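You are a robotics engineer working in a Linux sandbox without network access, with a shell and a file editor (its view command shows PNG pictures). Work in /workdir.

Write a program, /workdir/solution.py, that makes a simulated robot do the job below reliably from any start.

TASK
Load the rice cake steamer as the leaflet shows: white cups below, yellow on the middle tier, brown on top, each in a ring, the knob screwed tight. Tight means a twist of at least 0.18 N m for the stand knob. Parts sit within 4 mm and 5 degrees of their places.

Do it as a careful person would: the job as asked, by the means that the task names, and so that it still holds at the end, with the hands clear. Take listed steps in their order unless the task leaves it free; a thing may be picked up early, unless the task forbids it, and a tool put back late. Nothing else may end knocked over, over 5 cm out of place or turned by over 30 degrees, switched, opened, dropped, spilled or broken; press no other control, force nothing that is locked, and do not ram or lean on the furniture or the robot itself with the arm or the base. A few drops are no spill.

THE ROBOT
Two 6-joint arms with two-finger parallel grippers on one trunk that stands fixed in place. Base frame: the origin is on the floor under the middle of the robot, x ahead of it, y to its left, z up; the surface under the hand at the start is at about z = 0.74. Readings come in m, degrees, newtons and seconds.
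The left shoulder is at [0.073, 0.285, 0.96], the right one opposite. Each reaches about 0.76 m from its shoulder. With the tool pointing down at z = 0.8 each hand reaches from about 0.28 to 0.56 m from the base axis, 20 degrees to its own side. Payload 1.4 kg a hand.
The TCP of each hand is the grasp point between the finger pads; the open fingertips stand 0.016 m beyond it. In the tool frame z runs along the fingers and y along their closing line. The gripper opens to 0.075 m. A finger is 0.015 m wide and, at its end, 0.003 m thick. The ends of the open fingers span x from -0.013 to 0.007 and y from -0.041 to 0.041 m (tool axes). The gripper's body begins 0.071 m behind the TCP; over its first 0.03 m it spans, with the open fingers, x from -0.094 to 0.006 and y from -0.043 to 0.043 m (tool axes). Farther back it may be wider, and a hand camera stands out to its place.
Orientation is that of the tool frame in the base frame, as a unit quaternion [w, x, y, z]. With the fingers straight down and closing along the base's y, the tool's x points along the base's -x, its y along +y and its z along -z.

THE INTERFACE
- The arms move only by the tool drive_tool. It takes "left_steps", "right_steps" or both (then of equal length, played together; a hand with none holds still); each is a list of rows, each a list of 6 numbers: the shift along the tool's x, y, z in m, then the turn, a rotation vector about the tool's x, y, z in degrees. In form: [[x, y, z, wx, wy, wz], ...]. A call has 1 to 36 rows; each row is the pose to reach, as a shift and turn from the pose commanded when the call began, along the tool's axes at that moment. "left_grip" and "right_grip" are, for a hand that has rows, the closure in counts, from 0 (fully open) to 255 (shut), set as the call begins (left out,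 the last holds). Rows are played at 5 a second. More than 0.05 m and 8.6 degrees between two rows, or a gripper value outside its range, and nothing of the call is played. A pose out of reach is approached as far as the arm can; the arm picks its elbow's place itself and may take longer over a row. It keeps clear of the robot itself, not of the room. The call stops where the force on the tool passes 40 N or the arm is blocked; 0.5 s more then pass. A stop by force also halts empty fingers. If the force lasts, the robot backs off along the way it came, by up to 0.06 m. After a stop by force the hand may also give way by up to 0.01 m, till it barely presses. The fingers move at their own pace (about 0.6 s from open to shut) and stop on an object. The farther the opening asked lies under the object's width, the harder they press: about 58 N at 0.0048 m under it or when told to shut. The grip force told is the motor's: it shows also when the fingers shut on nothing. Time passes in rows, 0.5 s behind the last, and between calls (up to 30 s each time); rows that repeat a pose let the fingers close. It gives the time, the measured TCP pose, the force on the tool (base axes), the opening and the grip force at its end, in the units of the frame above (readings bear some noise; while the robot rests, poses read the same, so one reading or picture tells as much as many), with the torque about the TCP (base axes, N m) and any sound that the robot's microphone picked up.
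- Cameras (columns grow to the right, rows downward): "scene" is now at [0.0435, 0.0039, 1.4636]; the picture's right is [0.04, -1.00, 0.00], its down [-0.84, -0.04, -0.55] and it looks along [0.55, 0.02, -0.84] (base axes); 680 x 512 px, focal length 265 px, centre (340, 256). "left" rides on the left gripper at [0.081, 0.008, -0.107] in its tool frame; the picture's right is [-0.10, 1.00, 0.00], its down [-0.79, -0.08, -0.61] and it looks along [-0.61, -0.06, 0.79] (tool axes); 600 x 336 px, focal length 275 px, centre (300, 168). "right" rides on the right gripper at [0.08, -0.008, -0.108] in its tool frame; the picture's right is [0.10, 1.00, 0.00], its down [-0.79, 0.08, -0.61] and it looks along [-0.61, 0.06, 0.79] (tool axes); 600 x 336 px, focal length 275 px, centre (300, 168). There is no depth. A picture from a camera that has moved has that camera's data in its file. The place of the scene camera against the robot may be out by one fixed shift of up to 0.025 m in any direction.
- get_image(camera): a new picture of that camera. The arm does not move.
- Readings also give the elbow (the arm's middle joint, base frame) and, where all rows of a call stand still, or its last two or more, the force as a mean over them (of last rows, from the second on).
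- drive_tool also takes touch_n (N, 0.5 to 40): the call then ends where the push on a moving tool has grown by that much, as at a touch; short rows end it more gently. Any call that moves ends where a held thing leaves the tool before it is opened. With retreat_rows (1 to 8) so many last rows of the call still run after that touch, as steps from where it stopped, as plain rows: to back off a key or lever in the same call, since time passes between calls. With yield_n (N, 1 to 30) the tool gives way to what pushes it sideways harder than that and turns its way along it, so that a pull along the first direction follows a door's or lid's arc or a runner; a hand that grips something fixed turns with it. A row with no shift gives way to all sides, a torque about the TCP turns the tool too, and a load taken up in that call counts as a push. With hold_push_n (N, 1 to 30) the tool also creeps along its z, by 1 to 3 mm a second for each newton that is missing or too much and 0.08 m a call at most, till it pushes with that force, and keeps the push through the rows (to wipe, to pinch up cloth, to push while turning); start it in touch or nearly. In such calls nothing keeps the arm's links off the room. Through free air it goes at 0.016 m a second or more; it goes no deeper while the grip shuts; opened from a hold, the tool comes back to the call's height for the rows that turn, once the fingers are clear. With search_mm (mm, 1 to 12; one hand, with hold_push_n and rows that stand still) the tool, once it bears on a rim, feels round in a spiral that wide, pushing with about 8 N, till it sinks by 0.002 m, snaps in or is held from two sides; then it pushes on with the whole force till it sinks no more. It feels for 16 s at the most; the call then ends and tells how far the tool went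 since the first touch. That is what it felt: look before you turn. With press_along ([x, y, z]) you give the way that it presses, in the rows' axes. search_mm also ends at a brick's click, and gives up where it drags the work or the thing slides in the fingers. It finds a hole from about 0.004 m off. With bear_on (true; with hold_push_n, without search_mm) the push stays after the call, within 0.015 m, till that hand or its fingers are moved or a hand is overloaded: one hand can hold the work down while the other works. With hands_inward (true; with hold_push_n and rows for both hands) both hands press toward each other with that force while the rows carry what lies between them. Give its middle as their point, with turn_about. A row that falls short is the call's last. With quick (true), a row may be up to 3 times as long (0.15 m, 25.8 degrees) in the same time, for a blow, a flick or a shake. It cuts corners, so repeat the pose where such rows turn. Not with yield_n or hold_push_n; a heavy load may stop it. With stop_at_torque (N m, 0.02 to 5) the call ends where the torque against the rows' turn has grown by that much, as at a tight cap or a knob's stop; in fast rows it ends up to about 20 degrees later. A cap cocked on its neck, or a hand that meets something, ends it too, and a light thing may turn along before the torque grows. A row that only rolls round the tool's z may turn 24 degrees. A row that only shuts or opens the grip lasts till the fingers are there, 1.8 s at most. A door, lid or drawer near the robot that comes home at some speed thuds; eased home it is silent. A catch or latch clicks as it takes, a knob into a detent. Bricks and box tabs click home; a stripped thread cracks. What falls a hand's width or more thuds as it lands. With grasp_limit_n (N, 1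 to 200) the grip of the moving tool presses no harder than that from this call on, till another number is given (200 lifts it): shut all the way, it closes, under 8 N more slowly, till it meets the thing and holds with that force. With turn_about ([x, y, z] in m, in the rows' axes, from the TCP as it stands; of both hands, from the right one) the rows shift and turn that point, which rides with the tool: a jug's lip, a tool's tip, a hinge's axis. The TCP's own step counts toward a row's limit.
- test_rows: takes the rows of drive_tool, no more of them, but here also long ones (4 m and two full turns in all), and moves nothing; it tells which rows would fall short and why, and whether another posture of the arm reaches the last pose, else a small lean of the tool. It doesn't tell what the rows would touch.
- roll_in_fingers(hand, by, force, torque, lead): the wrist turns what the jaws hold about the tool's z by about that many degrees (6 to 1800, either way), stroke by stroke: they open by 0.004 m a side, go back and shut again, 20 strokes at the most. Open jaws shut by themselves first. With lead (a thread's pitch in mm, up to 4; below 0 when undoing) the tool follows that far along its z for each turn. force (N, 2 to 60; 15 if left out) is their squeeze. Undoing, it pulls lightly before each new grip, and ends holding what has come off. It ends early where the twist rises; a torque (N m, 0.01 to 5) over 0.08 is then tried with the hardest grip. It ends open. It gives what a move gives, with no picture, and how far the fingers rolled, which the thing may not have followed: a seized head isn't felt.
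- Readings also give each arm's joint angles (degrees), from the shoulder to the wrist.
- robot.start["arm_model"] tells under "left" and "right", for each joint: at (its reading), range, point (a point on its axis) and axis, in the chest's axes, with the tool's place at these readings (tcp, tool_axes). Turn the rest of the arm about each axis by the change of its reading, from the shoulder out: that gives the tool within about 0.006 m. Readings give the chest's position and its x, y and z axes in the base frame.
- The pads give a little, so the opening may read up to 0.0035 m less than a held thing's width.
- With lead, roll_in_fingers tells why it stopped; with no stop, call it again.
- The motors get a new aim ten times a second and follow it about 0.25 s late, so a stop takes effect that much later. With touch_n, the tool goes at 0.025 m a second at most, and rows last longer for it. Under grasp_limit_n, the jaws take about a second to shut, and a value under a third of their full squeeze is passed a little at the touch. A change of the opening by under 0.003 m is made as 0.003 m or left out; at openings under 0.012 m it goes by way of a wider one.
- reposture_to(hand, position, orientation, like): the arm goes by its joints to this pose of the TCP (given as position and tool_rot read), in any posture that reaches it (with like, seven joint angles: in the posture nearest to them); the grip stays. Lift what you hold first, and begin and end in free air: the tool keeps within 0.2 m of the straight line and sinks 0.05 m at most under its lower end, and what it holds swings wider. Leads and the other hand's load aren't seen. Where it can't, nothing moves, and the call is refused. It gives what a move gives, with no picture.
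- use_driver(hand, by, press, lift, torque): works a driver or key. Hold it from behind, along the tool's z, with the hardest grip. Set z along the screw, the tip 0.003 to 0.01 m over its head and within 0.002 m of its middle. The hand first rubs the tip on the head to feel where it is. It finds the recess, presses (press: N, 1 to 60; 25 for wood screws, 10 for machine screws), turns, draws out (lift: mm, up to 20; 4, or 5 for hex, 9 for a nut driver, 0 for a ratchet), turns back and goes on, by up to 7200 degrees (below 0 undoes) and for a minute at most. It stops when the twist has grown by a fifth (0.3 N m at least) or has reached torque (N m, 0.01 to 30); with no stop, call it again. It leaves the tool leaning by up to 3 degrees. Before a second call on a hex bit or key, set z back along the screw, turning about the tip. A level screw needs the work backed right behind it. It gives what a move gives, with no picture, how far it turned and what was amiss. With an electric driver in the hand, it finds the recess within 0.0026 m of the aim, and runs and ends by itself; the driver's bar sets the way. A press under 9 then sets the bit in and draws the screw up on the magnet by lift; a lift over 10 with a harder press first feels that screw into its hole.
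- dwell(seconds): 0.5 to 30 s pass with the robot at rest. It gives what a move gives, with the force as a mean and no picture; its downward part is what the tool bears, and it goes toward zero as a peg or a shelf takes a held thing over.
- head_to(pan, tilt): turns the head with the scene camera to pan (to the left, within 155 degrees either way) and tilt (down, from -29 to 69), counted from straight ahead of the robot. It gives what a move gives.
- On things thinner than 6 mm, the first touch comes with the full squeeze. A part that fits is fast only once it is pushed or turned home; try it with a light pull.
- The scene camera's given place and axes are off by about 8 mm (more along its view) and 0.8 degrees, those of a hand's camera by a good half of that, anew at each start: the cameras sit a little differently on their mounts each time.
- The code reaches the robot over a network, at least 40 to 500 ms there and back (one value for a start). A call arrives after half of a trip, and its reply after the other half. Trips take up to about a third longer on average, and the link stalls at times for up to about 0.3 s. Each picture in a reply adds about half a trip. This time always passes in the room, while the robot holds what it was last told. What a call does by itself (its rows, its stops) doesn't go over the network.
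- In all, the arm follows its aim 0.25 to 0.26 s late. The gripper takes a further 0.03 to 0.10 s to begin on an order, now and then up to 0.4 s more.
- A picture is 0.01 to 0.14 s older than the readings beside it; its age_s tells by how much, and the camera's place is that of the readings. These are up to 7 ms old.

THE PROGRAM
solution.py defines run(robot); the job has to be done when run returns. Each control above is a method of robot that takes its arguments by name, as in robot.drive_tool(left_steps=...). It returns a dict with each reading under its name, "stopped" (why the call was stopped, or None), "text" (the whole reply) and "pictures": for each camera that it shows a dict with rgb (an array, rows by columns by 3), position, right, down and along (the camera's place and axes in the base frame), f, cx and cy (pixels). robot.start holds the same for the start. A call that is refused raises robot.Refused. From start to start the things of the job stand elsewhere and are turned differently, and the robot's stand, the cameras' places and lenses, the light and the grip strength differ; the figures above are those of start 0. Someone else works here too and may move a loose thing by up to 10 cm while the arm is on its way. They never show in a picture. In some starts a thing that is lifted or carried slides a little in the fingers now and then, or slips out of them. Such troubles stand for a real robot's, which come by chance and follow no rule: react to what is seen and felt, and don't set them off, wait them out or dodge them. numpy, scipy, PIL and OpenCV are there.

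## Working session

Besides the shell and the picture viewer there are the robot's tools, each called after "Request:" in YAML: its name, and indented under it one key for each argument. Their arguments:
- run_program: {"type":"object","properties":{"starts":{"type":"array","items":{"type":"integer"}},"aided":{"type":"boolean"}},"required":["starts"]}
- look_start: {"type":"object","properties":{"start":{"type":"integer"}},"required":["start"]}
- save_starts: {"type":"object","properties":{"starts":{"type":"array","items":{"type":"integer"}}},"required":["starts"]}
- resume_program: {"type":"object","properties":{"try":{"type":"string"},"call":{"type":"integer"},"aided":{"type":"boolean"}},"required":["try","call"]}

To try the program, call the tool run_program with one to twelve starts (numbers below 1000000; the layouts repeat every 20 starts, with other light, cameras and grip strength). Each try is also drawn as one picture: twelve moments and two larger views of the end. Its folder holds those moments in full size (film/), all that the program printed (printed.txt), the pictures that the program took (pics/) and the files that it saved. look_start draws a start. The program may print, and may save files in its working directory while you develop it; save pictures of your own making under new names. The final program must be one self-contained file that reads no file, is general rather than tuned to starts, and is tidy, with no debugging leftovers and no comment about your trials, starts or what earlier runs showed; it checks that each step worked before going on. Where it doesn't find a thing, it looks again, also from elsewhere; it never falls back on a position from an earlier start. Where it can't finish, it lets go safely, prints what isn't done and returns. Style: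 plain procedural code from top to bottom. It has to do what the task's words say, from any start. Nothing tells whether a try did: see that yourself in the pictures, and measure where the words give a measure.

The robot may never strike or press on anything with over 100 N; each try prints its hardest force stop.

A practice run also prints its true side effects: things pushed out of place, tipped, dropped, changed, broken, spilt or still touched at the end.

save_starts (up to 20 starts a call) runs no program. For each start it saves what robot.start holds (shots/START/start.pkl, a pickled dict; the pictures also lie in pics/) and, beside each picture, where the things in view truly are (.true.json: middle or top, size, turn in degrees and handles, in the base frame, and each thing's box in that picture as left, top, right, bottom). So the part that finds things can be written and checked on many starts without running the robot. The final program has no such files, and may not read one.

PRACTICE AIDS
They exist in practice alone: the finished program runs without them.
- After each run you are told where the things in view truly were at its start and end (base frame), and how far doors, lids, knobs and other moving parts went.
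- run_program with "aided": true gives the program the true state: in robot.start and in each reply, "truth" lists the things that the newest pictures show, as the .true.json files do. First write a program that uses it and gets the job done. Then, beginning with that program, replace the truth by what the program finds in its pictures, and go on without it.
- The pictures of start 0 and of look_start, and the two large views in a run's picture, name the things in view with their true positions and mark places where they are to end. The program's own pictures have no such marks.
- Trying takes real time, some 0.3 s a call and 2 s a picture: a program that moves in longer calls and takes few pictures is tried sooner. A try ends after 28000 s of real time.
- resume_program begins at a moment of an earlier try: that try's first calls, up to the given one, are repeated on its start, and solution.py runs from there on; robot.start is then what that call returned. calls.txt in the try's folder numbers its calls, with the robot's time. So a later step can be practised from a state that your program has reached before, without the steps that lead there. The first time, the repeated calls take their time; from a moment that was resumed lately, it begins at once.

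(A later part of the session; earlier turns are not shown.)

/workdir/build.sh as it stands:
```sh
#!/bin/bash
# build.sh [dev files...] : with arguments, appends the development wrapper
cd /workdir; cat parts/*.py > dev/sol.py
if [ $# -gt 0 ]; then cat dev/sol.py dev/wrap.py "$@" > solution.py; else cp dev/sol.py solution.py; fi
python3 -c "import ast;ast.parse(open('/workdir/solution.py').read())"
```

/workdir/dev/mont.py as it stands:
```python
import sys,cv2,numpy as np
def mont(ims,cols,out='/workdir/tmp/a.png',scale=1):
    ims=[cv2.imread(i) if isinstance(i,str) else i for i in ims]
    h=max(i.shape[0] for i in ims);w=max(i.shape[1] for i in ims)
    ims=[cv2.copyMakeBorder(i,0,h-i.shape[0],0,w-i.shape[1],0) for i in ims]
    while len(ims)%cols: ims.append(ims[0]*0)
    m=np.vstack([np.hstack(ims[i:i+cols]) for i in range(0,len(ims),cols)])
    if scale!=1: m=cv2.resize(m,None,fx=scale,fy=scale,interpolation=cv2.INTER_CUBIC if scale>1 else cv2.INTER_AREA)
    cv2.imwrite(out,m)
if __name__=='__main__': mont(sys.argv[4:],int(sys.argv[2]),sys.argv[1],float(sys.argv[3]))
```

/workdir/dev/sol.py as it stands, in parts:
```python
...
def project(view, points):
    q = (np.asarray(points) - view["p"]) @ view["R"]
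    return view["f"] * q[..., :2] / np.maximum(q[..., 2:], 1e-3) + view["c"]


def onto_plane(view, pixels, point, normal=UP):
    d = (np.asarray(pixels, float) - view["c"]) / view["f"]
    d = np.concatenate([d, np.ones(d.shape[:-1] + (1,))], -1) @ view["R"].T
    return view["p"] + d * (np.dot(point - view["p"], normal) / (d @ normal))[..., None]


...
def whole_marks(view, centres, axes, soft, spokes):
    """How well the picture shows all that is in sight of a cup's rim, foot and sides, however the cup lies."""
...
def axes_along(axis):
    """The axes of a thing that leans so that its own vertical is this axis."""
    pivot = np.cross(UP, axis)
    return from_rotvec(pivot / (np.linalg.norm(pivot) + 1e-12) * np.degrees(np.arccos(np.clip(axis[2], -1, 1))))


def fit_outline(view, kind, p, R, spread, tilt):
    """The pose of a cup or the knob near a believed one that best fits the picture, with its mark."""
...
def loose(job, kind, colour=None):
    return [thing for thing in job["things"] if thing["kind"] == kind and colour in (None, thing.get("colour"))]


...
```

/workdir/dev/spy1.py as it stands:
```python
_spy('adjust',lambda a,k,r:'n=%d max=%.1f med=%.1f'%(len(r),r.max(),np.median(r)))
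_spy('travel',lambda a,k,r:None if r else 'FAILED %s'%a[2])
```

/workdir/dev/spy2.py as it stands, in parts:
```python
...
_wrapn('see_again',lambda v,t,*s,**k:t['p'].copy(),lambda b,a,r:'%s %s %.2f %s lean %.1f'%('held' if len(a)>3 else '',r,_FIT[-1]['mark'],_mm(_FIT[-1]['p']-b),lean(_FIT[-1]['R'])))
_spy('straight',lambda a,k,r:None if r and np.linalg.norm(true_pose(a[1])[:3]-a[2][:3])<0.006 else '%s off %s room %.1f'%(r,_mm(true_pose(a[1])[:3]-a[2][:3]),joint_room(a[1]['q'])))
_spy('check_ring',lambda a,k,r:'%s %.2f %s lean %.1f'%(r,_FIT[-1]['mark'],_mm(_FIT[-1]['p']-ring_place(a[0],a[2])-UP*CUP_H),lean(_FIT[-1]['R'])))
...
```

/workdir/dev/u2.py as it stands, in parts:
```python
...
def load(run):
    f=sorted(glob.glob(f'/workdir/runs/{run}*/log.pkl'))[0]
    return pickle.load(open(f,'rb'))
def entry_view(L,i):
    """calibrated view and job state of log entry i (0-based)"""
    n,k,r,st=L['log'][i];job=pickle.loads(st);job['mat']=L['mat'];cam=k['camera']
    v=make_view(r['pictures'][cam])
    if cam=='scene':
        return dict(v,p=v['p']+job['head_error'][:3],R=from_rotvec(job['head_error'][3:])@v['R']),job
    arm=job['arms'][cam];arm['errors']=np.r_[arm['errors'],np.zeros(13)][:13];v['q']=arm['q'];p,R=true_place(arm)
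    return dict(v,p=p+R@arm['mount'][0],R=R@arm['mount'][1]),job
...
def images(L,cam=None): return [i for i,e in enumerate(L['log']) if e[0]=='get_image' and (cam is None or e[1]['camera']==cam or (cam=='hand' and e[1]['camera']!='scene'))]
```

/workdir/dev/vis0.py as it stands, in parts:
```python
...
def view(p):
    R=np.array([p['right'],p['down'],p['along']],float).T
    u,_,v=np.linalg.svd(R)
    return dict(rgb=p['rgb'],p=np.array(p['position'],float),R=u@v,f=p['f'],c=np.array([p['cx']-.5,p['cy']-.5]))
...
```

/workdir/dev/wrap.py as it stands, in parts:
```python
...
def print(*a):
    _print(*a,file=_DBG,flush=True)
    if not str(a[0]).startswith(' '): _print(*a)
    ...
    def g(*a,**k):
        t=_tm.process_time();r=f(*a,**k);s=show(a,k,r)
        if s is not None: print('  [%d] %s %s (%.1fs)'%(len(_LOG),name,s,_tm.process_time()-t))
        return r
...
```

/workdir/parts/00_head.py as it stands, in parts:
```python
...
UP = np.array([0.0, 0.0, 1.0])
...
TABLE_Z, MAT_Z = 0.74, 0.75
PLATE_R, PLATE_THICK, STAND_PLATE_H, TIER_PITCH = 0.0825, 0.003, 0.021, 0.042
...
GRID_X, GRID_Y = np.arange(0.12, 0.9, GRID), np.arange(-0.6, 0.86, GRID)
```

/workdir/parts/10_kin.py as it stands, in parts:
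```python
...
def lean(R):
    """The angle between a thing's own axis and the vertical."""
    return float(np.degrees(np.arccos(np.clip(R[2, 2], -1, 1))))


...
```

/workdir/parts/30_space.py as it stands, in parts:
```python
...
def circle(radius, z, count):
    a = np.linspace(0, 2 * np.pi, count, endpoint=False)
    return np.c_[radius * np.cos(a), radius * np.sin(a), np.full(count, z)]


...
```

```bash
cd /workdir; cat parts/70_cups.py parts/75_tiers.py parts/80_knob.py parts/90_run.py
```

```text
# ---------------------------------------------------------------- taking and leaving

def grip_on(arm, z):
    """The point on the pads' middle line that is at the height z."""
    p, R = true_place(arm)
    return GRIP_POINT + UP * (z - (p + R @ GRIP_POINT)[2]) / R[2, 2]


def held_place(arm):
    p, R = true_place(arm)
    return p + R @ arm["held"]["p"], R @ arm["held"]["R"]


def hold(arm, thing):
    """Note how a thing lies in the hand."""
    p, R = true_place(arm)
    arm["held"] = dict(thing, p=R.T @ (thing["p"] - p), R=R.T @ thing["R"])


def holding(job, arm):
    """Whether the fingers still hold their thing; if it is gone, the table has to be surveyed again."""
    if arm["held"] is not None and abs(arm["opening"] - WIDTHS[arm["held"]["kind"]]) > 0.005:
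        job["things"].append(dict(arm["held"], p=np.r_[held_place(arm)[0][:2], MAT_Z + HEIGHTS[arm["held"]["kind"]]], R=np.eye(3)))
        arm["held"], job["stale"] = None, True
    return arm["held"] is not None


def rise(job, arm, height=HOVER):
    """Go straight up, as far as the arm reaches."""
    poses = [raised(true_pose(arm), height * share) for share in (1, 0.8, 0.6, 0.4)]
    return straight(job, arm, next((pose for pose in poses if joint_room(arm, pose) > 0), poses[-1]))


def let_go(job, arm, opening):
    arm["held"] = None
    drive(job, arm, [slack(arm)] * 4, opening=opening)


def grip(job, arm, force):
    """Shut the fingers till they press on something."""
    for _ in range(3):
        drive(job, arm, [arm["aim"]] * 2, opening=0, grasp_limit_n=force)
        if arm["reply"][arm["hand"] + "_finger_force"] > 0.5 * min(force, 30):
            break


def shut_on(job, arm, thing):
    """Shut the fingers on a thing and lift it; where they miss, open them and draw back."""
    before = arm["opening"]
    drive(job, arm, [slack(arm)])
    grip(job, arm, GRIP_FORCES[thing["kind"]])
    hold(arm, thing)
    forget(job, thing)
    if holding(job, arm):
        arm["held"]["p"][1] -= grip_place(arm["held"])[1]
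    else:
        let_go(job, arm, before)
    rise(job, arm)
    return holding(job, arm)


def see_again(view, thing, spread, tilt=4, least=FAIR):
    """Correct a thing's pose by a close picture. False if it is not there."""
    if thing["kind"] == "tier":
        seen = find_plate(view, thing["p"], thing["R"], 3 * spread, spread, tilt)
    else:
        seen = fit_outline(view, thing["kind"], thing["p"], thing["R"], [spread, spread, min(spread, 0.003 + tilt / 4000)], tilt)
    if seen is None or seen.get("mark", 1) < least:
        return False
    thing.update(p=seen["p"], R=seen["R"])
    return True


def take(job, arm, thing, angles):
    """Pick a thing up, looking at it from above and once more between the open fingers."""
    opening = OPENINGS[thing["kind"]]
    thing["misses"] = thing.get("misses", 0) + 1
    if not travel(job, arm, raised(pose_at(grip_place(thing), angles), HOVER), opening=opening):
        return False
    view = look(job, arm)
    job["stale"] |= notice(job, view)
    if not see_again(view, thing, 0.007) or (thing["kind"] == "cup" and batter_colour(view, thing) not in (None, thing["colour"])):
        job["stale"] = True
        return False
    for _ in range(3):
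        pose = pose_at(grip_place(thing), angles)
        if rate_poses(job, arm, pose[None], opening, thing)[0] < 0:
            break
        if flat_distance(true_pose(arm), pose) > 0.008:
            straight(job, arm, raised(pose, 0.03))
        if not straight(job, arm, pose):
            break
        if not see_again(look(job, arm), thing, 0.004):
            job["stale"] = True
            break
        place = grip_place(thing)
        if abs(grip_on(arm, place[2])[2]) < 0.006 and trim(job, arm, grip_on(arm, place[2]), place, 0.002):
            return shut_on(job, arm, thing)
        rise(job, arm, 0.025)
    rise(job, arm)
    return False


def see_held(arm, view):
    """Correct how a thing lies in the hand, in which it may have slid."""
    p, R = held_place(arm)
    thing = dict(arm["held"], p=p, R=R)
    seen = see_again(view, thing, 0.003, 6, FAINT) or see_again(view, thing, 0.007, 15, FAINT)
    hold(arm, thing)
    return seen


def upright_pose(job, arm, point, target, angles, opening):
    """The pose that puts a point of the held thing at a target, with that thing as upright as the arm can hold it."""
    R = axes_of(np.r_[0, 0, 0, angles])
    correction = -to_rotvec(axes_along(R @ arm["held"]["R"][:, 2]))
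    poses = np.array([pose_at(target, pose_of(target, from_rotvec(share * correction) @ R)[3:], point) for share in (1, 0.75, 0.5, 0.25, 0)])
    marks = rate_poses(job, arm, poses, opening, lift=0.02)
    return poses[np.argmax(marks >= min(0.25, marks.max()))]


def foot_of(arm):
    """The middle of the held thing's underside, in tool axes."""
    return arm["held"]["p"] - HEIGHTS[arm["held"]["kind"]] * arm["held"]["R"][:, 2]


def set_down(job, arm, spot, angles):
    """Stand the held thing on the mat."""
    held, foot = arm["held"], foot_of(arm)
    pose = upright_pose(job, arm, foot, spot, angles, OPENINGS[held["kind"]])
    R = axes_of(pose) @ held["R"]
    edge = (PLATE_R if held["kind"] == "tier" else FOOT_R) * np.sin(np.radians(lean(R)))
    if not travel(job, arm, raised(pose, HOVER)) or not straight(job, arm, raised(pose, edge + 0.006)) or not holding(job, arm):
        return False
    x, y, _ = sink(job, arm, foot, spot[2] + edge)
    let_go(job, arm, OPENINGS[held["kind"]])
    job["things"].append(dict(held, p=np.array([x, y, spot[2] + HEIGHTS[held["kind"]]]), R=turn(2, bearing(R[:, 0])), misses=0))
    rise(job, arm)
    return True


def put_aside(job, arm):
    """Stand whatever the hand holds on the nearest clear place."""
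    if not holding(job, arm):
        return
    kind, tilt = arm["held"]["kind"], abs(TILTS - true_pose(arm)[4]).argmin()
    for least in (0.4, 0):
        for spot in free_spots(job, true_pose(arm), PLATE_R if kind == "tier" else CUP_R, 80):
            if holding(job, arm):
                poses, marks = best_grips(job, arm, standing_grip(kind, spot), kind)
                if marks[tilt] > least:
                    set_down(job, arm, spot, poses[tilt, 3:])


def fetch(job, kind, colour, seats):
    """Take a cup or the knob for one of the seats, by way of a stop on the mat where need be.

    Gives the arm that holds it, the seat's name and the angles to leave it, or None.
    """
    idle = 0
    for _ in range(10):
        if job["stale"]:
            survey(job)
        plan = plan_move(job, loose(job, kind, colour), seats(job))
        if plan is None:
            job["stale"], idle = True, idle + 1
            if idle == 2:
                return None
            continue
        arm, thing, first, last, name, place = plan
        if take(job, arm, thing, first):
            if name is not None:
                return arm, name, last
            set_down(job, arm, place, last)
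            put_aside(job, arm)
    return None


# ---------------------------------------------------------------- the cups

def free_rings(job):
    return {ring: ring_place(job, ring) for ring in range(4) if ring not in job["filled"]}


def put_in_ring(job, arm, ring, angles):
    """Lower the held cup into a ring and let it go."""
    if not travel(job, arm, raised(pose_at(ring_place(job, ring), angles, foot_of(arm)), 0.038)):
        return False
    for _ in range(3):
        view, expected = look(job, arm), ring_place(job, ring)
        if not holding(job, arm) or not see_held(arm, view):
            return False
        if not see_top(job, view):
            find_stand(job, arm)
            return False
        foot, seat = foot_of(arm), ring_place(job, ring)
        pose = upright_pose(job, arm, foot, seat, angles, 0.06)
        if flat_distance(seat, expected) > 0.01 or lean(axes_of(pose) @ arm["held"]["R"]) > 11:
            return False
        straight(job, arm, swung_up(arm, pose, 0.014), stride=0.007)
        if point_slopes(arm, foot, arm["q"])[0][2] > seat[2] + 0.007 and trim(job, arm, foot, seat + UP * 0.0035, 0.001, True):
            end = sink(job, arm, foot, seat[2])
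            if holding(job, arm) and flat_distance(end, seat) < 0.0035 and end[2] < seat[2] + 0.008:
                let_go(job, arm, 0.062)
                job["filled"].append(ring)
                rise(job, arm)
                return True
        rise(job, arm, 0.025)
    return False


def other_ring(job, arm):
    """The best free ring for the held cup at the hand's tilt, with the angles to leave it there, or None."""
    tilt = abs(TILTS - true_pose(arm)[4]).argmin()
    grips = {ring: best_grips(job, arm, seat + UP * CUP_H, "cup", lift=0.035) for ring, seat in free_rings(job).items()}
    ring = max(grips, key=lambda ring: grips[ring][1][tilt])
    return (ring, grips[ring][0][tilt, 3:]) if grips[ring][1][tilt] > 0.3 else None


def check_ring(job, view, ring):
    """Whether a picture shows a cup flat in this ring; None where it cannot tell. A perched cup counts as loose again."""
    rim = ring_place(job, ring) + UP * CUP_H
    sight = view["p"] - rim
    cup = fit_outline(view, "cup", rim + UP * 0.001, np.eye(3), 0.003, 8)
    if cup["mark"] < FAIR or sight[2] > 0.87 * np.linalg.norm(sight):
        return None
    if lean(cup["R"]) < 4.5 and flat_distance(cup["p"], rim) < 0.005:
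        return True
    job["filled"].remove(ring)
    job["things"].append(dict(cup, colour=COLOURS[job["level"]]))
    return False


def confirm_rings(job, rings, view=None):
    """Look at these rings, from one side after the other, till it is clear for each whether its cup sits in it."""
    for heading in (0, 50, -50, 90, -90):
        if rings and view is None:
            view = look_at(job, np.mean([ring_place(job, ring) for ring in rings], 0) + UP * CUP_H, 0.2, heading, 15)
        if view is not None:
            see_top(job, view)
            rings, view = [ring for ring in rings if check_ring(job, view, ring) is None], None
    if rings:
        job.update(filled=[ring for ring in job["filled"] if ring not in rings], stale=True)


def fill_rings(job):
    """Put the four cups of this level's colour into its rings, and look over them all at the end."""
    for _ in range(14):
        fetched = fetch(job, "cup", COLOURS[job["level"]], free_rings)
        if fetched is None:
            return False
        arm, ring, angles = fetched
        if not put_in_ring(job, arm, ring, angles) and holding(job, arm):
            ring, angles = other_ring(job, arm) or (None, None)
            if ring is not None:
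                put_in_ring(job, arm, ring, angles)
        if ring in job["filled"]:
            confirm_rings(job, [ring], look(job, arm))
        put_aside(job, arm)
        if len(job["filled"]) == 4:
            confirm_rings(job, list(job["filled"]))
        if len(job["filled"]) == 4:
            return True
    return False


# ---------------------------------------------------------------- the tiers

def post_tip(job):
    return np.r_[job["top"]["p"][:2], POST_TOP]


def askew(job, R):
    """By how much a tier's rings are turned against those of the top plate."""
    return wrap(bearing((job["top"]["R"].T @ R)[:, 0]), 90)


def plan_tier(job):
    """(arm, tier, angles to take it, angles to leave it), with its rings over those below where that can be done."""
    seat, options = job["top"]["p"] + UP * (TIER_PITCH + GRIP_HEIGHTS["tier"]), []
    for arm in job["arms"].values():
        leaves, leave_marks = grip_table(job, arm, seat, 0.04, lift=POST_TOP + 0.058 - seat[2])
        for tier in loose(job, "tier"):
            takes, take_marks = grip_table(job, arm, grip_place(tier), OPENINGS["tier"], tier)
            turned = wrap(askew(job, tier["R"]) + leaves[0, None, :, 3] - takes[0, :, None, 3], 90)
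            marks = np.minimum(take_marks[:, :, None], leave_marks[:, None, :]) * np.where(abs(turned) <= 3.75, 1, 0.2)
            tilt, first, last = np.unravel_index(marks.argmax(), marks.shape)
            options.append((marks.max() / (1 + tier.get("misses", 0)), (arm, tier, takes[tilt, first, 3:], leaves[tilt, last, 3:])))
    mark, plan = max(options, key=lambda option: option[0], default=(0, None))
    return plan if mark > 0 else None


def feel_for_post(job, arm, angles, depth):
    """Lower the held tier or knob onto the post's tip, place after place, till the tip is in its bore."""
    kind, tip = arm["held"]["kind"], post_tip(job)
    if not travel(job, arm, raised(pose_at(tip, angles, foot_of(arm)), 0.022)):
        return False
    for offset in np.vstack([np.zeros((2, 3)), circle(0.0027, 0, 6)]):
        view = look(job, arm)
        if not holding(job, arm) or not see_held(arm, view):
            return False
        if kind == "tier":
            angles = angles - [np.clip(askew(job, axes_of(np.r_[tip, angles]) @ arm["held"]["R"]), -6, 6), 0, 0]
        elif not see_top(job, view) or flat_distance(post_tip(job), tip) > 0.01:
            return False
        foot, tip = foot_of(arm), post_tip(job)
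        pose = upright_pose(job, arm, foot, tip + offset, angles, 0.04)
        if lean(axes_of(pose) @ arm["held"]["R"]) > 5:
            return False
        straight(job, arm, swung_up(arm, pose, 0.009), stride=0.006)
        if trim(job, arm, foot, tip + offset, 0.0008, True):
            sink(job, arm, foot, tip[2] - depth)
            if holding(job, arm) and see_held(arm, look(job, arm)):
                p, R = held_place(arm)
                if p[2] - HEIGHTS[kind] < tip[2] - 0.6 * depth and lean(R) < 6:
                    return True
        straight(job, arm, raised(pose, 0.018))
    return False


def put_on_post(job, arm, angles, depth):
    """Bring the held tier or knob onto the post, looking for the stand again where that fails."""
    relative = angles[0] - bearing(job["top"]["p"] - SHOULDER[arm["hand"]])
    for _ in range(3):
        if feel_for_post(job, arm, angles, depth):
            return True
        if not holding(job, arm) or not find_stand(job, arm) or not holding(job, arm):
            break
        angles = np.r_[bearing(job["top"]["p"] - SHOULDER[arm["hand"]]) + relative, angles[1:]]
    put_aside(job, arm)
    return False


def slide_down(job, arm):
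    """Lower the held tier along the post till it rests on the sleeve below, let it go and look at it."""
    seat, foot = job["top"]["p"] + UP * SLEEVE_H, foot_of(arm)
    angles = upright_pose(job, arm, foot, seat, true_pose(arm)[3:], 0.04)[3:]
    for z in np.linspace(POST_TOP - 0.01, seat[2], 4)[1:]:
        straight(job, arm, pose_at(np.r_[seat[:2], z], angles, foot), stride=0.006)
    sink(job, arm, foot, seat[2] - 0.002)
    yaw = bearing(held_place(arm)[1][:, 0])
    let_go(job, arm, OPENINGS["tier"])
    job.update(top={"p": job["top"]["p"] + UP * TIER_PITCH, "R": turn(2, yaw)}, level=job["level"] + 1, filled=[])
    rise(job, arm)
    return see_top(job, look(job, arm)) or find_stand(job, arm)


def add_tier(job):
    """Put a tier on the post, over the cups that are there."""
    for _ in range(8):
        if job["stale"]:
            survey(job)
        plan = plan_tier(job)
        if plan is None:
            job["stale"] = True
            continue
        arm, tier, first, last = plan
        if take(job, arm, tier, first) and put_on_post(job, arm, last, 0.009):
            return slide_down(job, arm)
    return False


# ---------------------------------------------------------------- the knob

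def knob_grip(job, turned):
    """Where the knob is gripped on the post after it has been turned by some angle."""
    foot = max(POST_TOP - KNOB_LEAD_IN - THREAD_PITCH * turned / 360, job["top"]["p"][2] + SLEEVE_H)
    return standing_grip("knob", np.r_[job["top"]["p"][:2], foot])


def plan_stroke(job, arm):
    """The hand's angles at the start and at the end of the best clockwise stroke, or None."""
    poses, marks = grip_table(job, arm, knob_grip(job, 0), OPENINGS["knob"], lift=0.008)
    strokes = []
    for row, fit in zip(poses, (marks > 0.4) & (abs(HEADINGS) <= 70)):
        labels, count = ndimage.label(fit)
        strokes += [row[labels == label][[-1, 0], 3:] for label in range(1, count + 1)]
    strokes = [(first, last) for first, last in strokes if first[0] - last[0] > 40]
    return max(strokes, key=lambda stroke: stroke[0][0] - stroke[1][0] - abs(stroke[0][1] - 12), default=None)


def swing(job, arm, point, angles, step=7.0, **options):
    """Turn the hand about its grip point, which is to stay at a given point, to these angles."""
    start = true_pose(arm)[3:]
    end = np.r_[start[0] + wrap(angles[0] - start[0]), angles[1:]]
    path = pose_at(point, eased(start, end, int(np.linalg.norm(end - start) / step + 2.5)))
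    return follow(job, arm, joints_for(arm, path), **options)


def press(job, arm, force):
    """Change smoothly to pressing the held knob down with this force."""
    before, arm["held"]["press"] = arm["aim"], force
    drive(job, arm, list(np.linspace(before, slack(arm), 5)) + [slack(arm)])


def tighten(job, arm, first, last):
    """Bear down on the knob so that the stand cannot spin, and turn it in small steps. Gives the twist reached."""
    press(job, arm, TWIST_PRESS)
    p, R = true_place(arm)
    point, twists = np.r_[job["top"]["p"][:2], (p + R @ GRIP_POINT)[2]], [0, 0]
    for heading in np.arange(first[0] - 4, max(last[0], first[0] - 42), -3.0):
        swing(job, arm, point, np.r_[heading, first[1:]])
        twists.append(arm["reply"][arm["hand"] + "_torque"][2])
        if min(twists[-2:]) > TWIST_AIM:
            break
    press(job, arm, 0)
    return np.median(twists[-3:])


def screw_down(job, arm):
    """Turn the knob on the post, stroke by stroke, till it is tight. Gives the twist reached."""
    stroke, turned, twist, snug = plan_stroke(job, arm), 0.0, 0.0, False
    for _ in range(0 if stroke is None else 70):
        let_go(job, arm, OPENINGS["knob"])
        if not arm["aim_known"]:
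            reset_aim(job, arm)
        point = knob_grip(job, turned)
        swing(job, arm, point, stroke[0])
        drive(job, arm, [slack(arm)])
        grip(job, arm, 200)
        if abs(arm["opening"] - WIDTHS["knob"]) > 0.004:
            break
        hold(arm, {"kind": "knob", "p": point - UP * GRIP_HEIGHTS["knob"], "R": np.eye(3), "press": 4})
        if snug:
            twist = tighten(job, arm, *stroke)
            snug = twist > TWIST_ENOUGH / 2
        else:
            snug = not swing(job, arm, point, stroke[1], 6.0, stop_at_torque=0.15)
        turned += wrap(stroke[0][0] - true_pose(arm)[3])
        if twist > TWIST_ENOUGH or turned > 3600:
            break
    let_go(job, arm, OPENINGS["knob"])
    if stroke is not None:
        swing(job, arm, knob_grip(job, turned), (stroke[0] + stroke[1]) / 2)
    job["clutter"] = [(*job["top"]["p"][:2], KNOB_R, knob_grip(job, turned)[2] - GRIP_HEIGHTS["knob"])]
    rise(job, arm)
    return twist


def knob_is_home(job):
    """Whether a close picture shows the knob upright and down on the top sleeve."""
    for heading in (0, 50, -50):
        view = look_at(job, post_tip(job), 0.17, heading, 20)
        if view is not None and see_top(job, view):
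            top = job["top"]["p"] + UP * (SLEEVE_H + KNOB_H)
            knob = fit_outline(view, "knob", top + UP * 0.002, np.eye(3), [0.001, 0.001, 0.004], 3)
            if knob["mark"] > FAIR and np.linalg.norm(knob["p"] - top) < 0.004:
                return True
    return False


def fit_knob(job):
    """Put the knob on the post and screw it tight."""
    for _ in range(5):
        fetched = fetch(job, "knob", None, lambda job: {"post": post_tip(job)})
        if fetched is None:
            return False
        arm, _, angles = fetched
        if put_on_post(job, arm, angles, 0.007):
            return screw_down(job, arm) > TWIST_ENOUGH and knob_is_home(job)
    return False


# ---------------------------------------------------------------- the job

def new_job(robot):
    return {"robot": robot, "arms": {hand: new_arm(robot.start, hand) for hand in HANDS}, "head_error": np.zeros(6),
            "top": {"p": np.array([2.0, 0.0, MAT_Z]), "R": np.eye(3)}, "level": 0, "filled": [], "things": [],
            "stale": True, "surveys": 0, "clutter": [(0.4, 0.0, 1.0, 0.93)], "back": np.full(len(GRID_Y), 0.6),
            "wall": -0.62, "doubt": 0.035}


def find_steamer(job):
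    """Find the stand and the tiers, with the head turned another way at each attempt."""
    for pan, tilt in ((15, 58), (8, 55), (22, 60), (15, 52)):
        take_readings(job, job["robot"].head_to(pan=pan, tilt=tilt))
        if calibrate(job):
            return True
    return False


def run(robot):
    job = new_job(robot)
    steps = [("finding the stand and the tiers", find_steamer), ("the white cups", fill_rings),
             ("the middle tier", add_tier), ("the yellow cups", fill_rings),
             ("the top tier", add_tier), ("the brown cups", fill_rings), ("the knob", fit_knob)]
    try:
        while steps and steps[0][1](job):
            steps.pop(0)
    except robot.Refused as refusal:
        print("The robot refused a move:", refusal)
    for arm in job["arms"].values():
        put_aside(job, arm)
        park(job, arm)
    print("Not done: " + ", ".join(name for name, _ in steps) if steps else "The steamer is loaded and its knob is tight.")
```

```bash
cd /workdir; sed -i "s/joint_room(a\[1\]\['q'\])/joint_room(a[1],true_pose(a[1]))/" dev/spy2.py; cat dev/e14.py; cat dev/truthlib.py; cat dev/t38.py; cat dev/u2.py; ls runs | tail -20; cat runs/029*48*/printed.txt
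```

```text
def dev_main(robot):
    L=_pk.load(open('/workdir/runs/029_start41/log.pkl','rb'))
    job=_pk.loads(L['log'][357][3]);job.update(robot=robot,mat=L['mat']);_JOB.append(job);arm=job['arms']['left']
    print(' errors',arm['errors'])
    def dev(r):
        p,R=held_place(arm);c=p-0.014*R[:,2]
        t=min([t for t in r['truth'] if 'yellow' in t['name']],key=lambda t:np.linalg.norm(t['centre']-c))
        return '%s/%d'%(((t['centre']-c)*1000).round().astype(int),t['tilt'])
    def show(tag):
        s=[dev(arm['reply'])];f=arm['reply']['left_wrist_force']
        for i in range(2): take_readings(job,robot.dwell(seconds=0.5));s.append(dev(arm['reply']))
        print(tag,arm['q'].round(),f,' '.join(s))
    take_readings(job,robot.dwell(seconds=0.5));reset_aim(job,arm)
    go=lambda pose,st=0.032: follow(job,arm,joints_for(arm,eased(true_pose(arm),np.array(pose,float),int(np.linalg.norm(true_pose(arm)[:3]-pose[:3])/st+2.8))))
    go([0.42,0.06,0.96,-30,20,0]);go([0.45,0.36,0.96,0,20,0]);show('start')
    A=[0.45,0.36,0.88,0,20,0]
    for tag,B,st in (('r55',[0.55,0.36,0.88,0,20,0],0.032),('r57',[0.57,0.36,0.88,0,20,0],0.032),('r58',[0.58,0.36,0.88,0,20,0],0.032),('r58 slow',[0.58,0.36,0.88,0,20,0],0.012),
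                     ('r59',[0.59,0.36,0.88,0,20,0],0.032),('low r60',[0.60,0.36,0.82,0,20,0],0.032),('t10 r535',[0.535,0.36,0.88,0,10,0],0.032),('t30 r615',[0.615,0.36,0.88,0,30,0],0.032)):
        go(A);show(' back');go(B,st);show(tag)

def _truth(robot):
    T={}
    for e in [robot.start]+[e[2] for e in _LOG]:
        for t in e.get('truth',[]): T[(t['name'],round(t['centre'][0],2),round(t['centre'][1],2))]=t
    return list(T.values())
def _things_from_truth(job,T):
    A=[];B=[]
    for t in T:
        if 'steamer' in t['name']:
            c=np.array(t['centre']);pl=min([job['top']]+job['things'][:2],key=lambda p:flat_distance(p['p'],c))
            A.append(c[0]+1j*c[1]);B.append(pl['p'][0]+1j*pl['p'][1])
    A,B=np.array(A),np.array(B);r=((A-A.mean()).conj()*(B-B.mean())).sum();r/=abs(r)
    print('gauge rot %.2f shift %s resid %s'%(np.angle(r,deg=True),np.round(1000*(B-A).mean(),1),(abs(B.mean()+r*(A-A.mean())-B)*1000).round(1)))
    job['gauge']=(A.mean(),B.mean(),r)
    for t in T:
        c=np.array(t['centre']);w=B.mean()+r*(c[0]+1j*c[1]-A.mean());n=t['name']
        if 'cup' in n: job['things'].append(dict(kind='cup',colour=n.split()[0],p=np.array([w.real,w.imag,c[2]+0.014]),R=np.eye(3),tilt=t.get('tilt',0)))
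        if 'knob' in n: job['things'].append(dict(kind='knob',p=np.array([w.real,w.imag,c[2]+0.0125]),R=np.eye(3)))
def _setup(robot):
    job=new_job(robot)
    for arm in job["arms"].values(): park(job,arm)
    take_readings(job,robot.head_to(pan=15,tilt=58))
    print('calibrated',calibrate(job))
    _things_from_truth(job,_truth(robot))
    return job
def _g(job,c):
    a,b,r=job['gauge'];w=b+r*(c[0]+1j*c[1]-a);return np.array([w.real,w.imag,c[2]])
def _now(job,name,near):
    T=[e[2]['truth'] for e in _LOG if 'truth' in e[2]][-1]
    T=[t for t in T if name in t['name']]
    if not T: return np.full(3,np.nan),-1
    t=min(T,key=lambda t:np.linalg.norm(_g(job,t['centre'])-near))
    return _g(job,t['centre']),t.get('tilt',0)
# dataset of lying cups and a test of the search
from u2 import *
import time
def fallen_poses(job,view):
    X, Y = np.meshgrid(GRID_X[::2], GRID_Y[::2], indexing="ij")
    mat = job["mat"][::2, ::2]
    grounds = [(mat > -0.01, MAT_Z), ((mat < 0) & (mat > -0.15) & (X < job["back"][::2]), TABLE_Z)]
    grounds += [(np.hypot(X - x, Y - y) < radius, top) for x, y, radius, top in obstacles(job) if 0.02 < radius < 0.1]
    middles = np.vstack([np.c_[X[where], Y[where], np.full(where.sum(), z + 0.021)] for where, z in grounds])
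    pixels = project(view, middles)
    seen = ((pixels > 8) & (pixels < np.array(view["rgb"].shape[1::-1]) - 8)).all(1) & (np.linalg.norm(view["p"]-middles,axis=1)<(0.36 if 'q' in view else 1.5))
    return middles[seen]
def find_fallen(job,view):
    mid=fallen_poses(job,view);axes=circle(0.983,0.182,16)
    small=dict(view,rgb=cv2.pyrDown(view['rgb']),f=view['f']/2,c=view['c']/2) if 'q' in view else dict(view)
    small.pop('edges',None)
    marks=np.array([np.concatenate([whole_marks(small,part+0.014*ax,ax,'q' in view,12) for part in np.array_split(mid,len(mid)//8000+1)]) for ax in axes])
    best,which=marks.max(0),marks.argmax(0);out=[]
    for _ in range(8):
        i=best.argmax();m=best[i];best[np.hypot(*(mid-mid[i]).T[:2])<0.03]=-1
        f=fit_outline(view,'fallen',mid[i]+0.014*axes[which[i]],axes_along(axes[which[i]]),0.003,8);f['coarse']=m;out.append(f)
    return sorted(out,key=lambda f:-f['mark'])
if __name__=='__main__':
  D=[]
  for run in ('026','029_start48','029_start41','028_start43','028_start40'):
    L=load(run);one=[]
    for i in images(L):
      T=[t for t in L['log'][i][2]['truth'] if 'cup' in t['name'] and 60<t['tilt']<100 and t['centre'][2]>0.7]
      if not T: continue
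      v,job=entry_view(L,i)
      for t in T:
        P=np.array(t['centre']);u=project(v,P);d=np.linalg.norm(v['p']-P);w=int(v['f']*0.04/d);H,W=v['rgb'].shape[:2]
        if w<u[0]<W-w and w<u[1]<H-w and (d<0.33 or 'q' not in v) and not any(np.linalg.norm(o[0]-v['p'])<0.02 and np.linalg.norm(o[1]-P)<0.01 for o in one):
            if 'q' in v and u[1]>150 and abs(u[0]-300)<200: continue
            one.append((v['p'],P));D.append((run,i+1,v,job,P,L['log'][i][2]['truth']))
  pickle.dump(D,open('/workdir/tmp/lying.pkl','wb'));print(len(D))
  for run,i,v,job,P,T in D:
    t0=time.time();F=find_fallen(job,v);dt=time.time()-t0
    err=[np.linalg.norm(f['p']-0.014*f['R'][:,2]-P) for f in F];k=int(np.argmin(err));f=F[k]
    ly=[np.array(t['centre']) for t in T if 'cup' in t['name'] and t['tilt']>60]
    false=[g['mark'] for g in F if min(np.linalg.norm(g['p']-0.014*g['R'][:,2]-c) for c in ly)>0.015]
    print(run[-8:],i,'d %.2f rank %d coarse %.2f mark %.2f err %s dir %.0f lean %.0f | false %.2f (%.1fs)'%(np.linalg.norm(v['p']-P),k,f['coarse'],f['mark'],((f['p']-0.014*f['R'][:,2]-P)*1000).round(),bearing(f['R'][:,2]),lean(f['R']),max(false,default=0),dt))
import sys,pickle,glob,json,cv2,numpy as np
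sys.path.insert(0,'/workdir/dev')
from mont import mont
from sol import *
np.set_printoptions(precision=4,suppress=True,linewidth=170)
def load(run):
    f=sorted(glob.glob(f'/workdir/runs/{run}*/log.pkl'))[0]
    return pickle.load(open(f,'rb'))
def entry_view(L,i):
    """calibrated view and job state of log entry i (0-based)"""
    n,k,r,st=L['log'][i];job=pickle.loads(st);job['mat']=L['mat'];cam=k['camera']
    v=make_view(r['pictures'][cam])
    if cam=='scene':
        return dict(v,p=v['p']+job['head_error'][:3],R=from_rotvec(job['head_error'][3:])@v['R']),job
    arm=job['arms'][cam];arm['errors']=np.r_[arm['errors'],np.zeros(13)][:13];v['q']=arm['q'];p,R=true_place(arm)
    return dict(v,p=p+R@arm['mount'][0],R=R@arm['mount'][1]),job
def bgr(v): return np.clip(v['rgb'],0,255).astype(np.uint8)[...,::-1].copy()
def images(L,cam=None): return [i for i,e in enumerate(L['log']) if e[0]=='get_image' and (cam is None or e[1]['camera']==cam or (cam=='hand' and e[1]['camera']!='scene'))]
026_start36
027_start36
028_start40
028_start41
028_start42
028_start43
028_start44
028_start45
028_start46
028_start47
028_start48
028_start49
028_start50
028_start51
029_start41
029_start42
029_start44
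029_start48
030_start41
031_start41
Not done: the white cups, the middle tier, the yellow cups, the top tier, the brown cups, the knob
```

```bash
cd /workdir; ./build.sh dev/spy1.py dev/spy2.py dev/e14.py; ls runs/029_start48; cat runs/029_start48/*.txt | grep -i -n "spil\|side eff" | head; python3 - <<'E'
import json,glob
for f in sorted(glob.glob('/workdir/shots/*/pics/*scene*.true.json'))[:1]:
    print(f); print(open(f).read()[:1500])
E
```

```text
calls.txt
debug.txt
film
film.png
log.pkl
pics
printed.txt
solution.py
state_40.pkl
/workdir/shots/0/pics/000_scene.true.json
{"time_s": 0.0, "things": [{"name": "steamer stand", "centre": [0.515, -0.005, 0.829], "size": [0.165, 0.165, 0.159], "yaw": -89.0, "tilt": 0, "foot_top_z": [0.75, 0.909], "box": [340, 238, 381, 267]}, {"name": "white batter cup", "centre": [0.414, -0.318, 0.764], "size": [0.048, 0.048, 0.028], "yaw": -163.0, "tilt": 0, "foot_top_z": [0.75, 0.778], "box": [451, 267, 469, 284]}, {"name": "white batter cup", "centre": [0.489, -0.157, 0.764], "size": [0.048, 0.048, 0.028], "yaw": 21.0, "tilt": 0, "foot_top_z": [0.75, 0.778], "box": [396, 244, 412, 260]}, {"name": "white batter cup", "centre": [0.594, -0.228, 0.764], "size": [0.048, 0.048, 0.028], "yaw": 91.0, "tilt": 0, "foot_top_z": [0.75, 0.778], "box": [416, 219, 430, 234]}, {"name": "white batter cup", "centre": [0.596, -0.308, 0.764], "size": [0.048, 0.048, 0.028], "yaw": 91.0, "tilt": 0, "foot_top_z": [0.75, 0.778], "box": [439, 220, 455, 235]}, {"name": "steamer tier", "centre": [0.566, 0.197, 0.771], "size": [0.165, 0.165, 0.042], "yaw": -69.0, "tilt": 0, "foot_top_z": [0.75, 0.792], "box": [271, 214, 317, 252]}, {"name": "yellow batter cup", "centre": [0.598, -0.416, 0.764], "size": [0.048, 0.048, 0.028], "yaw": -60.0, "tilt": 0, "foot_top_z":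 [0.75, 0.778]}, {"name": "yellow batter cup", "centre": [0.514, -0.414, 0.764], "size": [0.048, 0.048, 0.028], "yaw": 53.0, "tilt": 0, "foot_top_z": [0.75, 0.778], "box": [484, 245, 494, 255]}, {"name": "yellow batter cup", "centre": [0.517, -0.234, 0.764], "size": [0.048, 0.048, 
```

Request:
resume_program:
  try: "029_start41"
  call: 354
  aided: true

```text
start 41: the program ran to its end; ended at 790 s after 55 calls; force stops 0; side effects: cups yellow1 is still touched; picture: runs/032_start41/film.png
truly, at the start (base frame, m): steamer stand middle [0.534, 0.192, 0.829], turned -2.0 degrees; white batter cup middle [0.34, -0.09, 0.764], turned 8.0 degrees; white batter cup middle [0.365, 0.047, 0.764], turned 32.0 degrees; white batter cup middle [0.604, -0.035, 0.764], turned 171.0 degrees; white batter cup middle [0.642, -0.143, 0.764], turned 18.0 degrees; steamer tier middle [0.559, 0.404, 0.771], turned -69.0 degrees; yellow batter cup middle [0.427, -0.208, 0.764], turned -5.0 degrees; yellow batter cup middle [0.496, -0.183, 0.764], turned 91.0 degrees; yellow batter cup middle [0.509, -0.032, 0.764], turned 171.0 degrees; yellow batter cup middle [0.495, -0.103, 0.764], turned 91.0 degrees; steamer tier middle [0.406, 0.536, 0.771], turned -49.0 degrees; brown batter cup middle [0.342, -0.184, 0.764], turned 18.0 degrees; brown batter cup middle [0.363, 0.167, 0.764], turned 152.0 degrees; brown batter cup middle [0.561, 0.059, 0.764], turned -44.0 degrees; brown batter cup middle [0.398, -0.025, 0.764], turned 91.0 degrees; stand knob middle [0.375, 0.311, 0.762], turned 157.0 degrees
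truly, at the end (base frame, m): steamer stand middle [0.522, 0.201, 0.829], turned -3.0 degrees; white batter cup middle [0.482, 0.166, 0.785], turned 129.0 degrees; steamer tier middle [0.522, 0.201, 0.831], turned -97.0 degrees; yellow batter cup middle [0.555, 0.16, 0.827], turned 40.0 degrees; yellow batter cup middle [0.616, 0.36, 0.871], turned 173.0 degrees; yellow batter cup middle [0.48, 0.17, 0.827], turned -128.0 degrees; yellow batter cup middle [0.489, 0.241, 0.827], turned 93.0 degrees; steamer tier middle [0.406, 0.536, 0.771], turned -49.0 degrees; brown batter cup middle [0.342, -0.184, 0.764], turned 18.0 degrees; brown batter cup middle [0.363, 0.168, 0.764], turned 152.0 degrees; brown batter cup middle [0.561, 0.059, 0.764], turned -44.0 degrees; brown batter cup middle [0.398, -0.025, 0.764], turned 91.0 degrees; stand knob middle [0.375, 0.311, 0.762], turned 157.0 degrees; blue prep board middle [0.488, 0.202, 0.745], turned -89.0 degrees; rice cake steamer leaflet middle [0.801, 0.149, 0.873], turned -96.0 degrees
start [ 9. 23. 81. 60. -3. -8.] [-3.2, -0.3, -1.6] [ 1 -1 -1]/1 [ 1 -1 -1]/1 [ 1 -1 -1]/1
r55 [ 7. 50. 56. 58. -3. -6.] [-4.8, -0.7, -0.2] [ 0 -1  0]/0 [-1 -1  0]/0 [-1 -2  0]/0
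r57 [ 7. 57. 43. 64. -3. -6.] [-4.8, -0.8, -1.5] [-3 -2 -1]/0 [-2 -2 -1]/0 [-2 -2 -1]/0
r58 [ 7. 63. 31. 69. -3. -6.] [-2.1, 0.6, -0.7] [-7 -3 -2]/1 [-7 -3 -2]/1 [-7 -3 -2]/1
r58 slow [ 7. 62. 33. 69. -3. -5.] [-3.8, -1.7, -1.1] [-6 -3 -2]/0 [-6 -3 -2]/0 [-7 -3 -2]/0
r59 [ 7. 72. 28. 78. -2. -5.] [-3.1, 0.2, -1.0] [-12  -3  -1]/14 [-12  -3  -1]/14 [-12  -2  -1]/14
low r60 [ 7. 71. 30. 64. -2. -5.] [-4.9, 0.2, -0.7] [-11  -3  -1]/1 [-11  -3  -1]/1 [-11  -3  -1]/1
t10 r535 [ 7. 61. 35. 78. -1. -6.] [-4.8, -0.5, -1.3] [-5 -2 -1]/10 [-5 -2 -1]/10 [-5 -1 -1]/10
t30 r615 [ 7. 58. 43. 53. -4. -5.] [-5.5, -0.6, -1.5] [-3 -1 -1]/10 [-3 -1 -1]/10 [-3 -2 -1]/10
```

```bash
cd /workdir; rm -rf tmp/parts_ctx6a; cp -r parts tmp/parts_ctx6a; ./build.sh; cat > dev/t39.py <<'E'
# fallen search with an upright rival
from u2 import *
import time
def cands(job,view):
    X, Y = np.meshgrid(GRID_X[::2], GRID_Y[::2], indexing="ij")
    mat = job["mat"][::2, ::2]
    ground=np.where(mat>-0.004,MAT_Z,TABLE_Z)
    for plate in [job["top"]]+loose(job,"tier"):
        ground[np.hypot(X-plate["p"][0],Y-plate["p"][1])<PLATE_R]=plate["p"][2]+0.002
    middles=np.dstack([X,Y,ground+0.021])[(mat>-0.15)&(X<job["back"][::2])&(X>0.17)]
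    pixels = project(view, middles)
    return middles[((pixels > 20) & (pixels < np.array(view["rgb"].shape[1::-1]) - 20)).all(1) & (np.linalg.norm(view["p"]-middles,axis=1)<0.33)]
def find(job,view):
    mid=cands(job,view)
    if not len(mid): return []
    axes=np.vstack([circle(0.983,0.182,16),circle(0.71,0.71,10)])
    small={"rgb":cv2.pyrDown(view['rgb']),"f":view['f']/2,"c":view['c']/2,"p":view["p"],"R":view["R"]}
    marks=np.array([whole_marks(small,mid+0.014*ax,ax,True,12) for ax in axes])
    best,which=marks.max(0),marks.argmax(0);out=[]
    for _ in range(8):
        i=best.argmax();m=best[i];best[np.hypot(*(mid-mid[i]).T[:2])<0.025]=-1
        f=fit_outline(view,'fallen',mid[i]+0.014*axes[which[i]],axes_along(axes[which[i]]),0.003,8);f['coarse']=m
        c=onto_plane(view,project(view,f['p']-0.014*f['R'][:,2]),mid[i]-0.007*UP)+0.014*UP
        f['rival']=fit_outline(view,'fallen',c,np.eye(3),[0.008,0.008,0.004],2)['mark']
        f['rival2']=fit_outline(view,'cup',c,np.eye(3),[0.008,0.008,0.004],2)['mark']
        out.append(f)
    return sorted(out,key=lambda f:-f['mark'])
def desc(f): return '%.2f/%.2f/%.2f l%d'%(f['mark'],f['rival'],f['rival2'],lean(f['R']))
if __name__=='__main__':
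  D=pickle.load(open('/workdir/tmp/lying.pkl','rb'))
  for run,i,v,job,P,T in D:
    if 'q' not in v: continue
    v.pop('edges',None)
    t0=time.time();F=find(job,v);dt=time.time()-t0
    err=[np.linalg.norm(f['p']-0.014*f['R'][:,2]-P) for f in F];k=int(np.argmin(err));f=F[k]
    ly=[np.array(t['centre']) for t in T if 'cup' in t['name'] and t['tilt']>60]
    false=[desc(g) for g in F if min(np.linalg.norm(g['p']-0.014*g['R'][:,2]-c) for c in ly)>0.015 and g['mark']>0.36]
    print(run[-8:],i,'d %.2f rank %d'%(np.linalg.norm(v['p']-P),k),desc(f),((f['p']-0.014*f['R'][:,2]-P)*1000).round(),'| false',false,'%.1fs'%dt)
  L=load('029_start44')
  for i in images(L,'hand')[14::3]:
    v,job=entry_view(L,i)
    if job['arms'][L['log'][i][1]['camera']]['held']: continue
    print(i,[desc(g) for g in find(job,v) if g['mark']>0.36])
E
cd dev; python3 t39.py
```

```text
026 93 d 0.21 rank 3 0.52/0.20/0.15 l80 [ 2. -1. -0.] | false ['0.55/0.67/0.86 l41', '0.55/0.61/0.72 l46', '0.54/0.63/0.80 l42', '0.44/0.48/0.66 l44', '0.37/0.53/0.52 l45', '0.37/0.31/0.42 l80'] 1.6s
026 117 d 0.24 rank 0 0.55/0.36/0.31 l78 [ 5.  2. -4.] | false [] 1.5s
026 197 d 0.27 rank 5 0.45/0.39/0.36 l47 [-6. -1. -3.] | false ['0.54/0.72/0.74 l39', '0.54/0.68/0.83 l41', '0.50/0.31/0.45 l83', '0.48/0.55/0.65 l44', '0.48/0.55/0.67 l45', '0.43/0.55/0.67 l44', '0.43/0.50/0.46 l52'] 1.4s
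026 200 d 0.22 rank 1 0.53/0.27/0.22 l77 [ 2. -2. -4.] | false ['0.61/0.62/0.74 l37', '0.50/0.60/0.81 l43', '0.46/0.27/0.26 l82', '0.41/0.15/0.25 l42'] 1.8s
026 219 d 0.28 rank 0 0.55/0.38/0.56 l77 [-2.  1. -1.] | false ['0.49/0.57/0.83 l45', '0.48/0.53/0.74 l87', '0.47/0.57/0.75 l90', '0.43/0.56/0.75 l44', '0.40/0.24/0.18 l81'] 1.5s
026 224 d 0.17 rank 0 0.59/0.30/0.21 l78 [ 5. -2.  0.] | false ['0.44/0.58/0.80 l34', '0.42/0.59/0.82 l68'] 1.8s
026 230 d 0.23 rank 7 0.28/0.34/0.26 l46 [-3. -5. -1.] | false ['0.59/0.56/0.72 l38', '0.52/0.58/0.70 l45', '0.48/0.55/0.67 l49', '0.42/0.59/0.47 l47', '0.36/0.31/0.40 l42'] 1.9s
026 237 d 0.25 rank 0 0.58/0.19/0.17 l78 [ 1. -2. -4.] | false ['0.46/0.52/0.85 l83', '0.43/0.10/0.19 l52', '0.43/0.51/0.85 l45', '0.42/0.51/0.81 l45', '0.41/0.26/0.29 l42'] 1.8s
026 456 d 0.25 rank 5 0.35/0.40/0.32 l40 [ 1.  2. -1.] | false ['0.62/0.63/0.33 l34', '0.57/0.64/0.76 l41', '0.47/0.56/0.77 l44', '0.43/0.38/0.45 l46', '0.37/0.35/0.32 l84'] 1.7s
026 459 d 0.22 rank 0 0.55/0.31/0.26 l78 [ 3. -1. -2.] | false ['0.49/0.63/0.85 l45', '0.40/0.19/0.22 l82', '0.39/0.50/0.62 l45'] 1.9s
026 676 d 0.13 rank 0 0.55/0.27/0.22 l78 [ 8. -4. -1.] | false ['0.44/0.22/0.18 l79', '0.36/0.21/0.19 l79'] 1.7s
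026 711 d 0.25 rank 3 0.41/0.18/0.16 l78 [3. 0. 1.] | false ['0.52/0.61/0.72 l44', '0.50/0.65/0.76 l44', '0.46/0.53/0.77 l49', '0.41/0.43/0.56 l45', '0.40/0.20/0.12 l78'] 1.8s
026 745 d 0.24 rank 1 0.58/0.26/0.19 l78 [ 0. -0.  1.] | false ['0.65/0.63/0.82 l41', '0.51/0.55/0.60 l34', '0.50/0.52/0.72 l46', '0.42/0.50/0.67 l43', '0.37/0.33/0.43 l80', '0.36/0.27/0.26 l47'] 1.7s
026 869 d 0.30 rank 1 0.45/0.32/0.29 l44 [-3. -2.  1.] | false ['0.46/0.58/0.74 l91', '0.42/0.57/0.74 l43', '0.40/0.54/0.74 l45', '0.38/0.22/0.17 l81', '0.37/0.18/0.15 l80'] 1.8s
026 1070 d 0.23 rank 4 0.35/0.27/0.22 l40 [ 4. -2.  0.] | false ['0.56/0.64/0.75 l48', '0.46/0.50/0.76 l43', '0.44/0.22/0.28 l79', '0.43/0.52/0.56 l49'] 1.5s
_start48 148 d 0.23 rank 6 0.45/0.28/0.25 l78 [-1. -1. -0.] | false ['0.55/0.64/0.81 l39', '0.52/0.15/0.25 l45', '0.50/0.60/0.77 l44', '0.48/0.21/0.16 l78', '0.46/0.49/0.61 l44', '0.45/0.56/0.56 l45', '0.44/0.57/0.79 l50'] 1.5s
_start41 362 d 0.26 rank 4 0.35/0.25/0.32 l44 [-0. -4.  4.] | false ['0.43/0.55/0.71 l45', '0.42/0.16/0.18 l44', '0.38/0.24/0.24 l45'] 1.2s
_start41 393 d 0.25 rank 3 0.33/0.35/0.36 l38 [-7. -1.  2.] | false ['0.58/0.55/0.67 l44', '0.51/0.58/0.68 l67'] 1.4s
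_start41 415 d 0.25 rank 2 0.45/0.36/0.38 l76 [-2.  5.  3.] | false ['0.56/0.59/0.72 l39', '0.50/0.32/0.31 l46', '0.44/0.35/0.55 l31', '0.36/0.39/0.37 l31'] 1.5s
_start41 442 d 0.17 rank 1 0.48/0.37/0.31 l75 [0. 6. 3.] | false ['0.50/0.49/0.62 l45', '0.47/0.56/0.82 l42', '0.44/0.31/0.31 l44', '0.44/0.18/0.14 l44', '0.38/0.08/0.11 l82'] 1.6s
_start41 456 d 0.18 rank 0 0.59/0.34/0.32 l77 [ 1. -2. -6.] | false ['0.50/0.22/0.22 l28'] 1.6s
_start41 462 d 0.23 rank 0 0.58/0.29/0.23 l78 [-2. -1. -2.] | false ['0.58/0.58/0.68 l26', '0.54/0.60/0.85 l46', '0.41/0.31/0.40 l76', '0.36/0.15/0.22 l82'] 1.7s
_start41 466 d 0.29 rank 0 0.63/0.32/0.35 l79 [ 1. -2. -2.] | false ['0.47/0.51/0.64 l41', '0.45/0.28/0.26 l43', '0.37/0.25/0.31 l44', '0.37/0.25/0.27 l45', '0.37/0.27/0.36 l51'] 1.5s
_start41 475 d 0.21 rank 0 0.64/0.33/0.25 l78 [-0. -1. -3.] | false ['0.54/0.65/0.88 l46', '0.39/0.43/0.45 l34', '0.37/0.18/0.17 l46'] 1.6s
_start43 123 d 0.20 rank 1 0.51/0.20/0.22 l78 [ 1. -2. -1.] | false ['0.52/0.62/0.78 l42', '0.49/0.50/0.67 l43', '0.42/0.56/0.75 l44', '0.39/0.54/0.73 l89'] 1.6s
63 ['0.52/0.59/0.76 l52', '0.51/0.54/0.68 l43', '0.40/0.12/0.21 l75', '0.40/0.52/0.77 l77', '0.38/0.15/0.16 l80']
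80 ['0.58/0.55/0.66 l50', '0.44/0.19/0.23 l42', '0.42/0.55/0.53 l46']
110 ['0.46/0.16/0.21 l41', '0.45/0.36/0.31 l79', '0.42/0.56/0.75 l44', '0.38/0.15/0.13 l42']
142 ['0.51/0.50/0.54 l47', '0.50/0.48/0.59 l46', '0.44/0.46/0.62 l44', '0.42/0.46/0.49 l34', '0.40/0.12/0.24 l42', '0.37/0.17/0.14 l87']
152 ['0.43/0.13/0.09 l46', '0.39/0.35/0.32 l42']
173 ['0.50/0.16/0.21 l48', '0.47/0.56/0.76 l43', '0.45/0.10/0.15 l81', '0.39/0.34/0.32 l38', '0.38/0.36/0.32 l45']
198 ['0.41/0.22/0.26 l49']
217 ['0.52/0.59/0.74 l86', '0.41/0.56/0.74 l40']
232 ['0.52/0.32/0.33 l52', '0.49/0.32/0.33 l62', '0.46/0.26/0.24 l43', '0.45/0.45/0.47 l46', '0.42/0.26/0.23 l44', '0.37/0.52/0.84 l45', '0.36/0.44/0.46 l83']
259 ['0.57/0.65/0.66 l43', '0.51/0.51/0.66 l60', '0.47/0.60/0.69 l46', '0.41/0.50/0.60 l44', '0.39/0.28/0.25 l62']
289 ['0.55/0.56/0.66 l45', '0.53/0.58/0.67 l43', '0.51/0.53/0.67 l59', '0.43/0.52/0.61 l44']
322 ['0.49/0.12/0.16 l55', '0.48/0.56/0.74 l43', '0.46/0.14/0.16 l56', '0.39/0.13/0.16 l48', '0.38/0.15/0.12 l55']
339 ['0.43/0.12/0.22 l49', '0.40/0.60/0.57 l45', '0.38/0.18/0.23 l44']
368 ['0.73/0.70/0.77 l29', '0.41/0.18/0.17 l44', '0.41/0.09/0.13 l84', '0.40/0.24/0.20 l41', '0.39/0.24/0.20 l95', '0.38/0.16/0.16 l45', '0.38/0.13/0.14 l85']
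388 ['0.66/0.67/0.69 l33', '0.52/0.59/0.72 l45', '0.40/0.30/0.28 l41']
400 ['0.51/0.63/0.76 l43', '0.45/0.17/0.22 l38', '0.37/0.27/0.20 l78']
421 ['0.50/0.60/0.61 l47', '0.45/0.55/0.74 l43']
431 []
```

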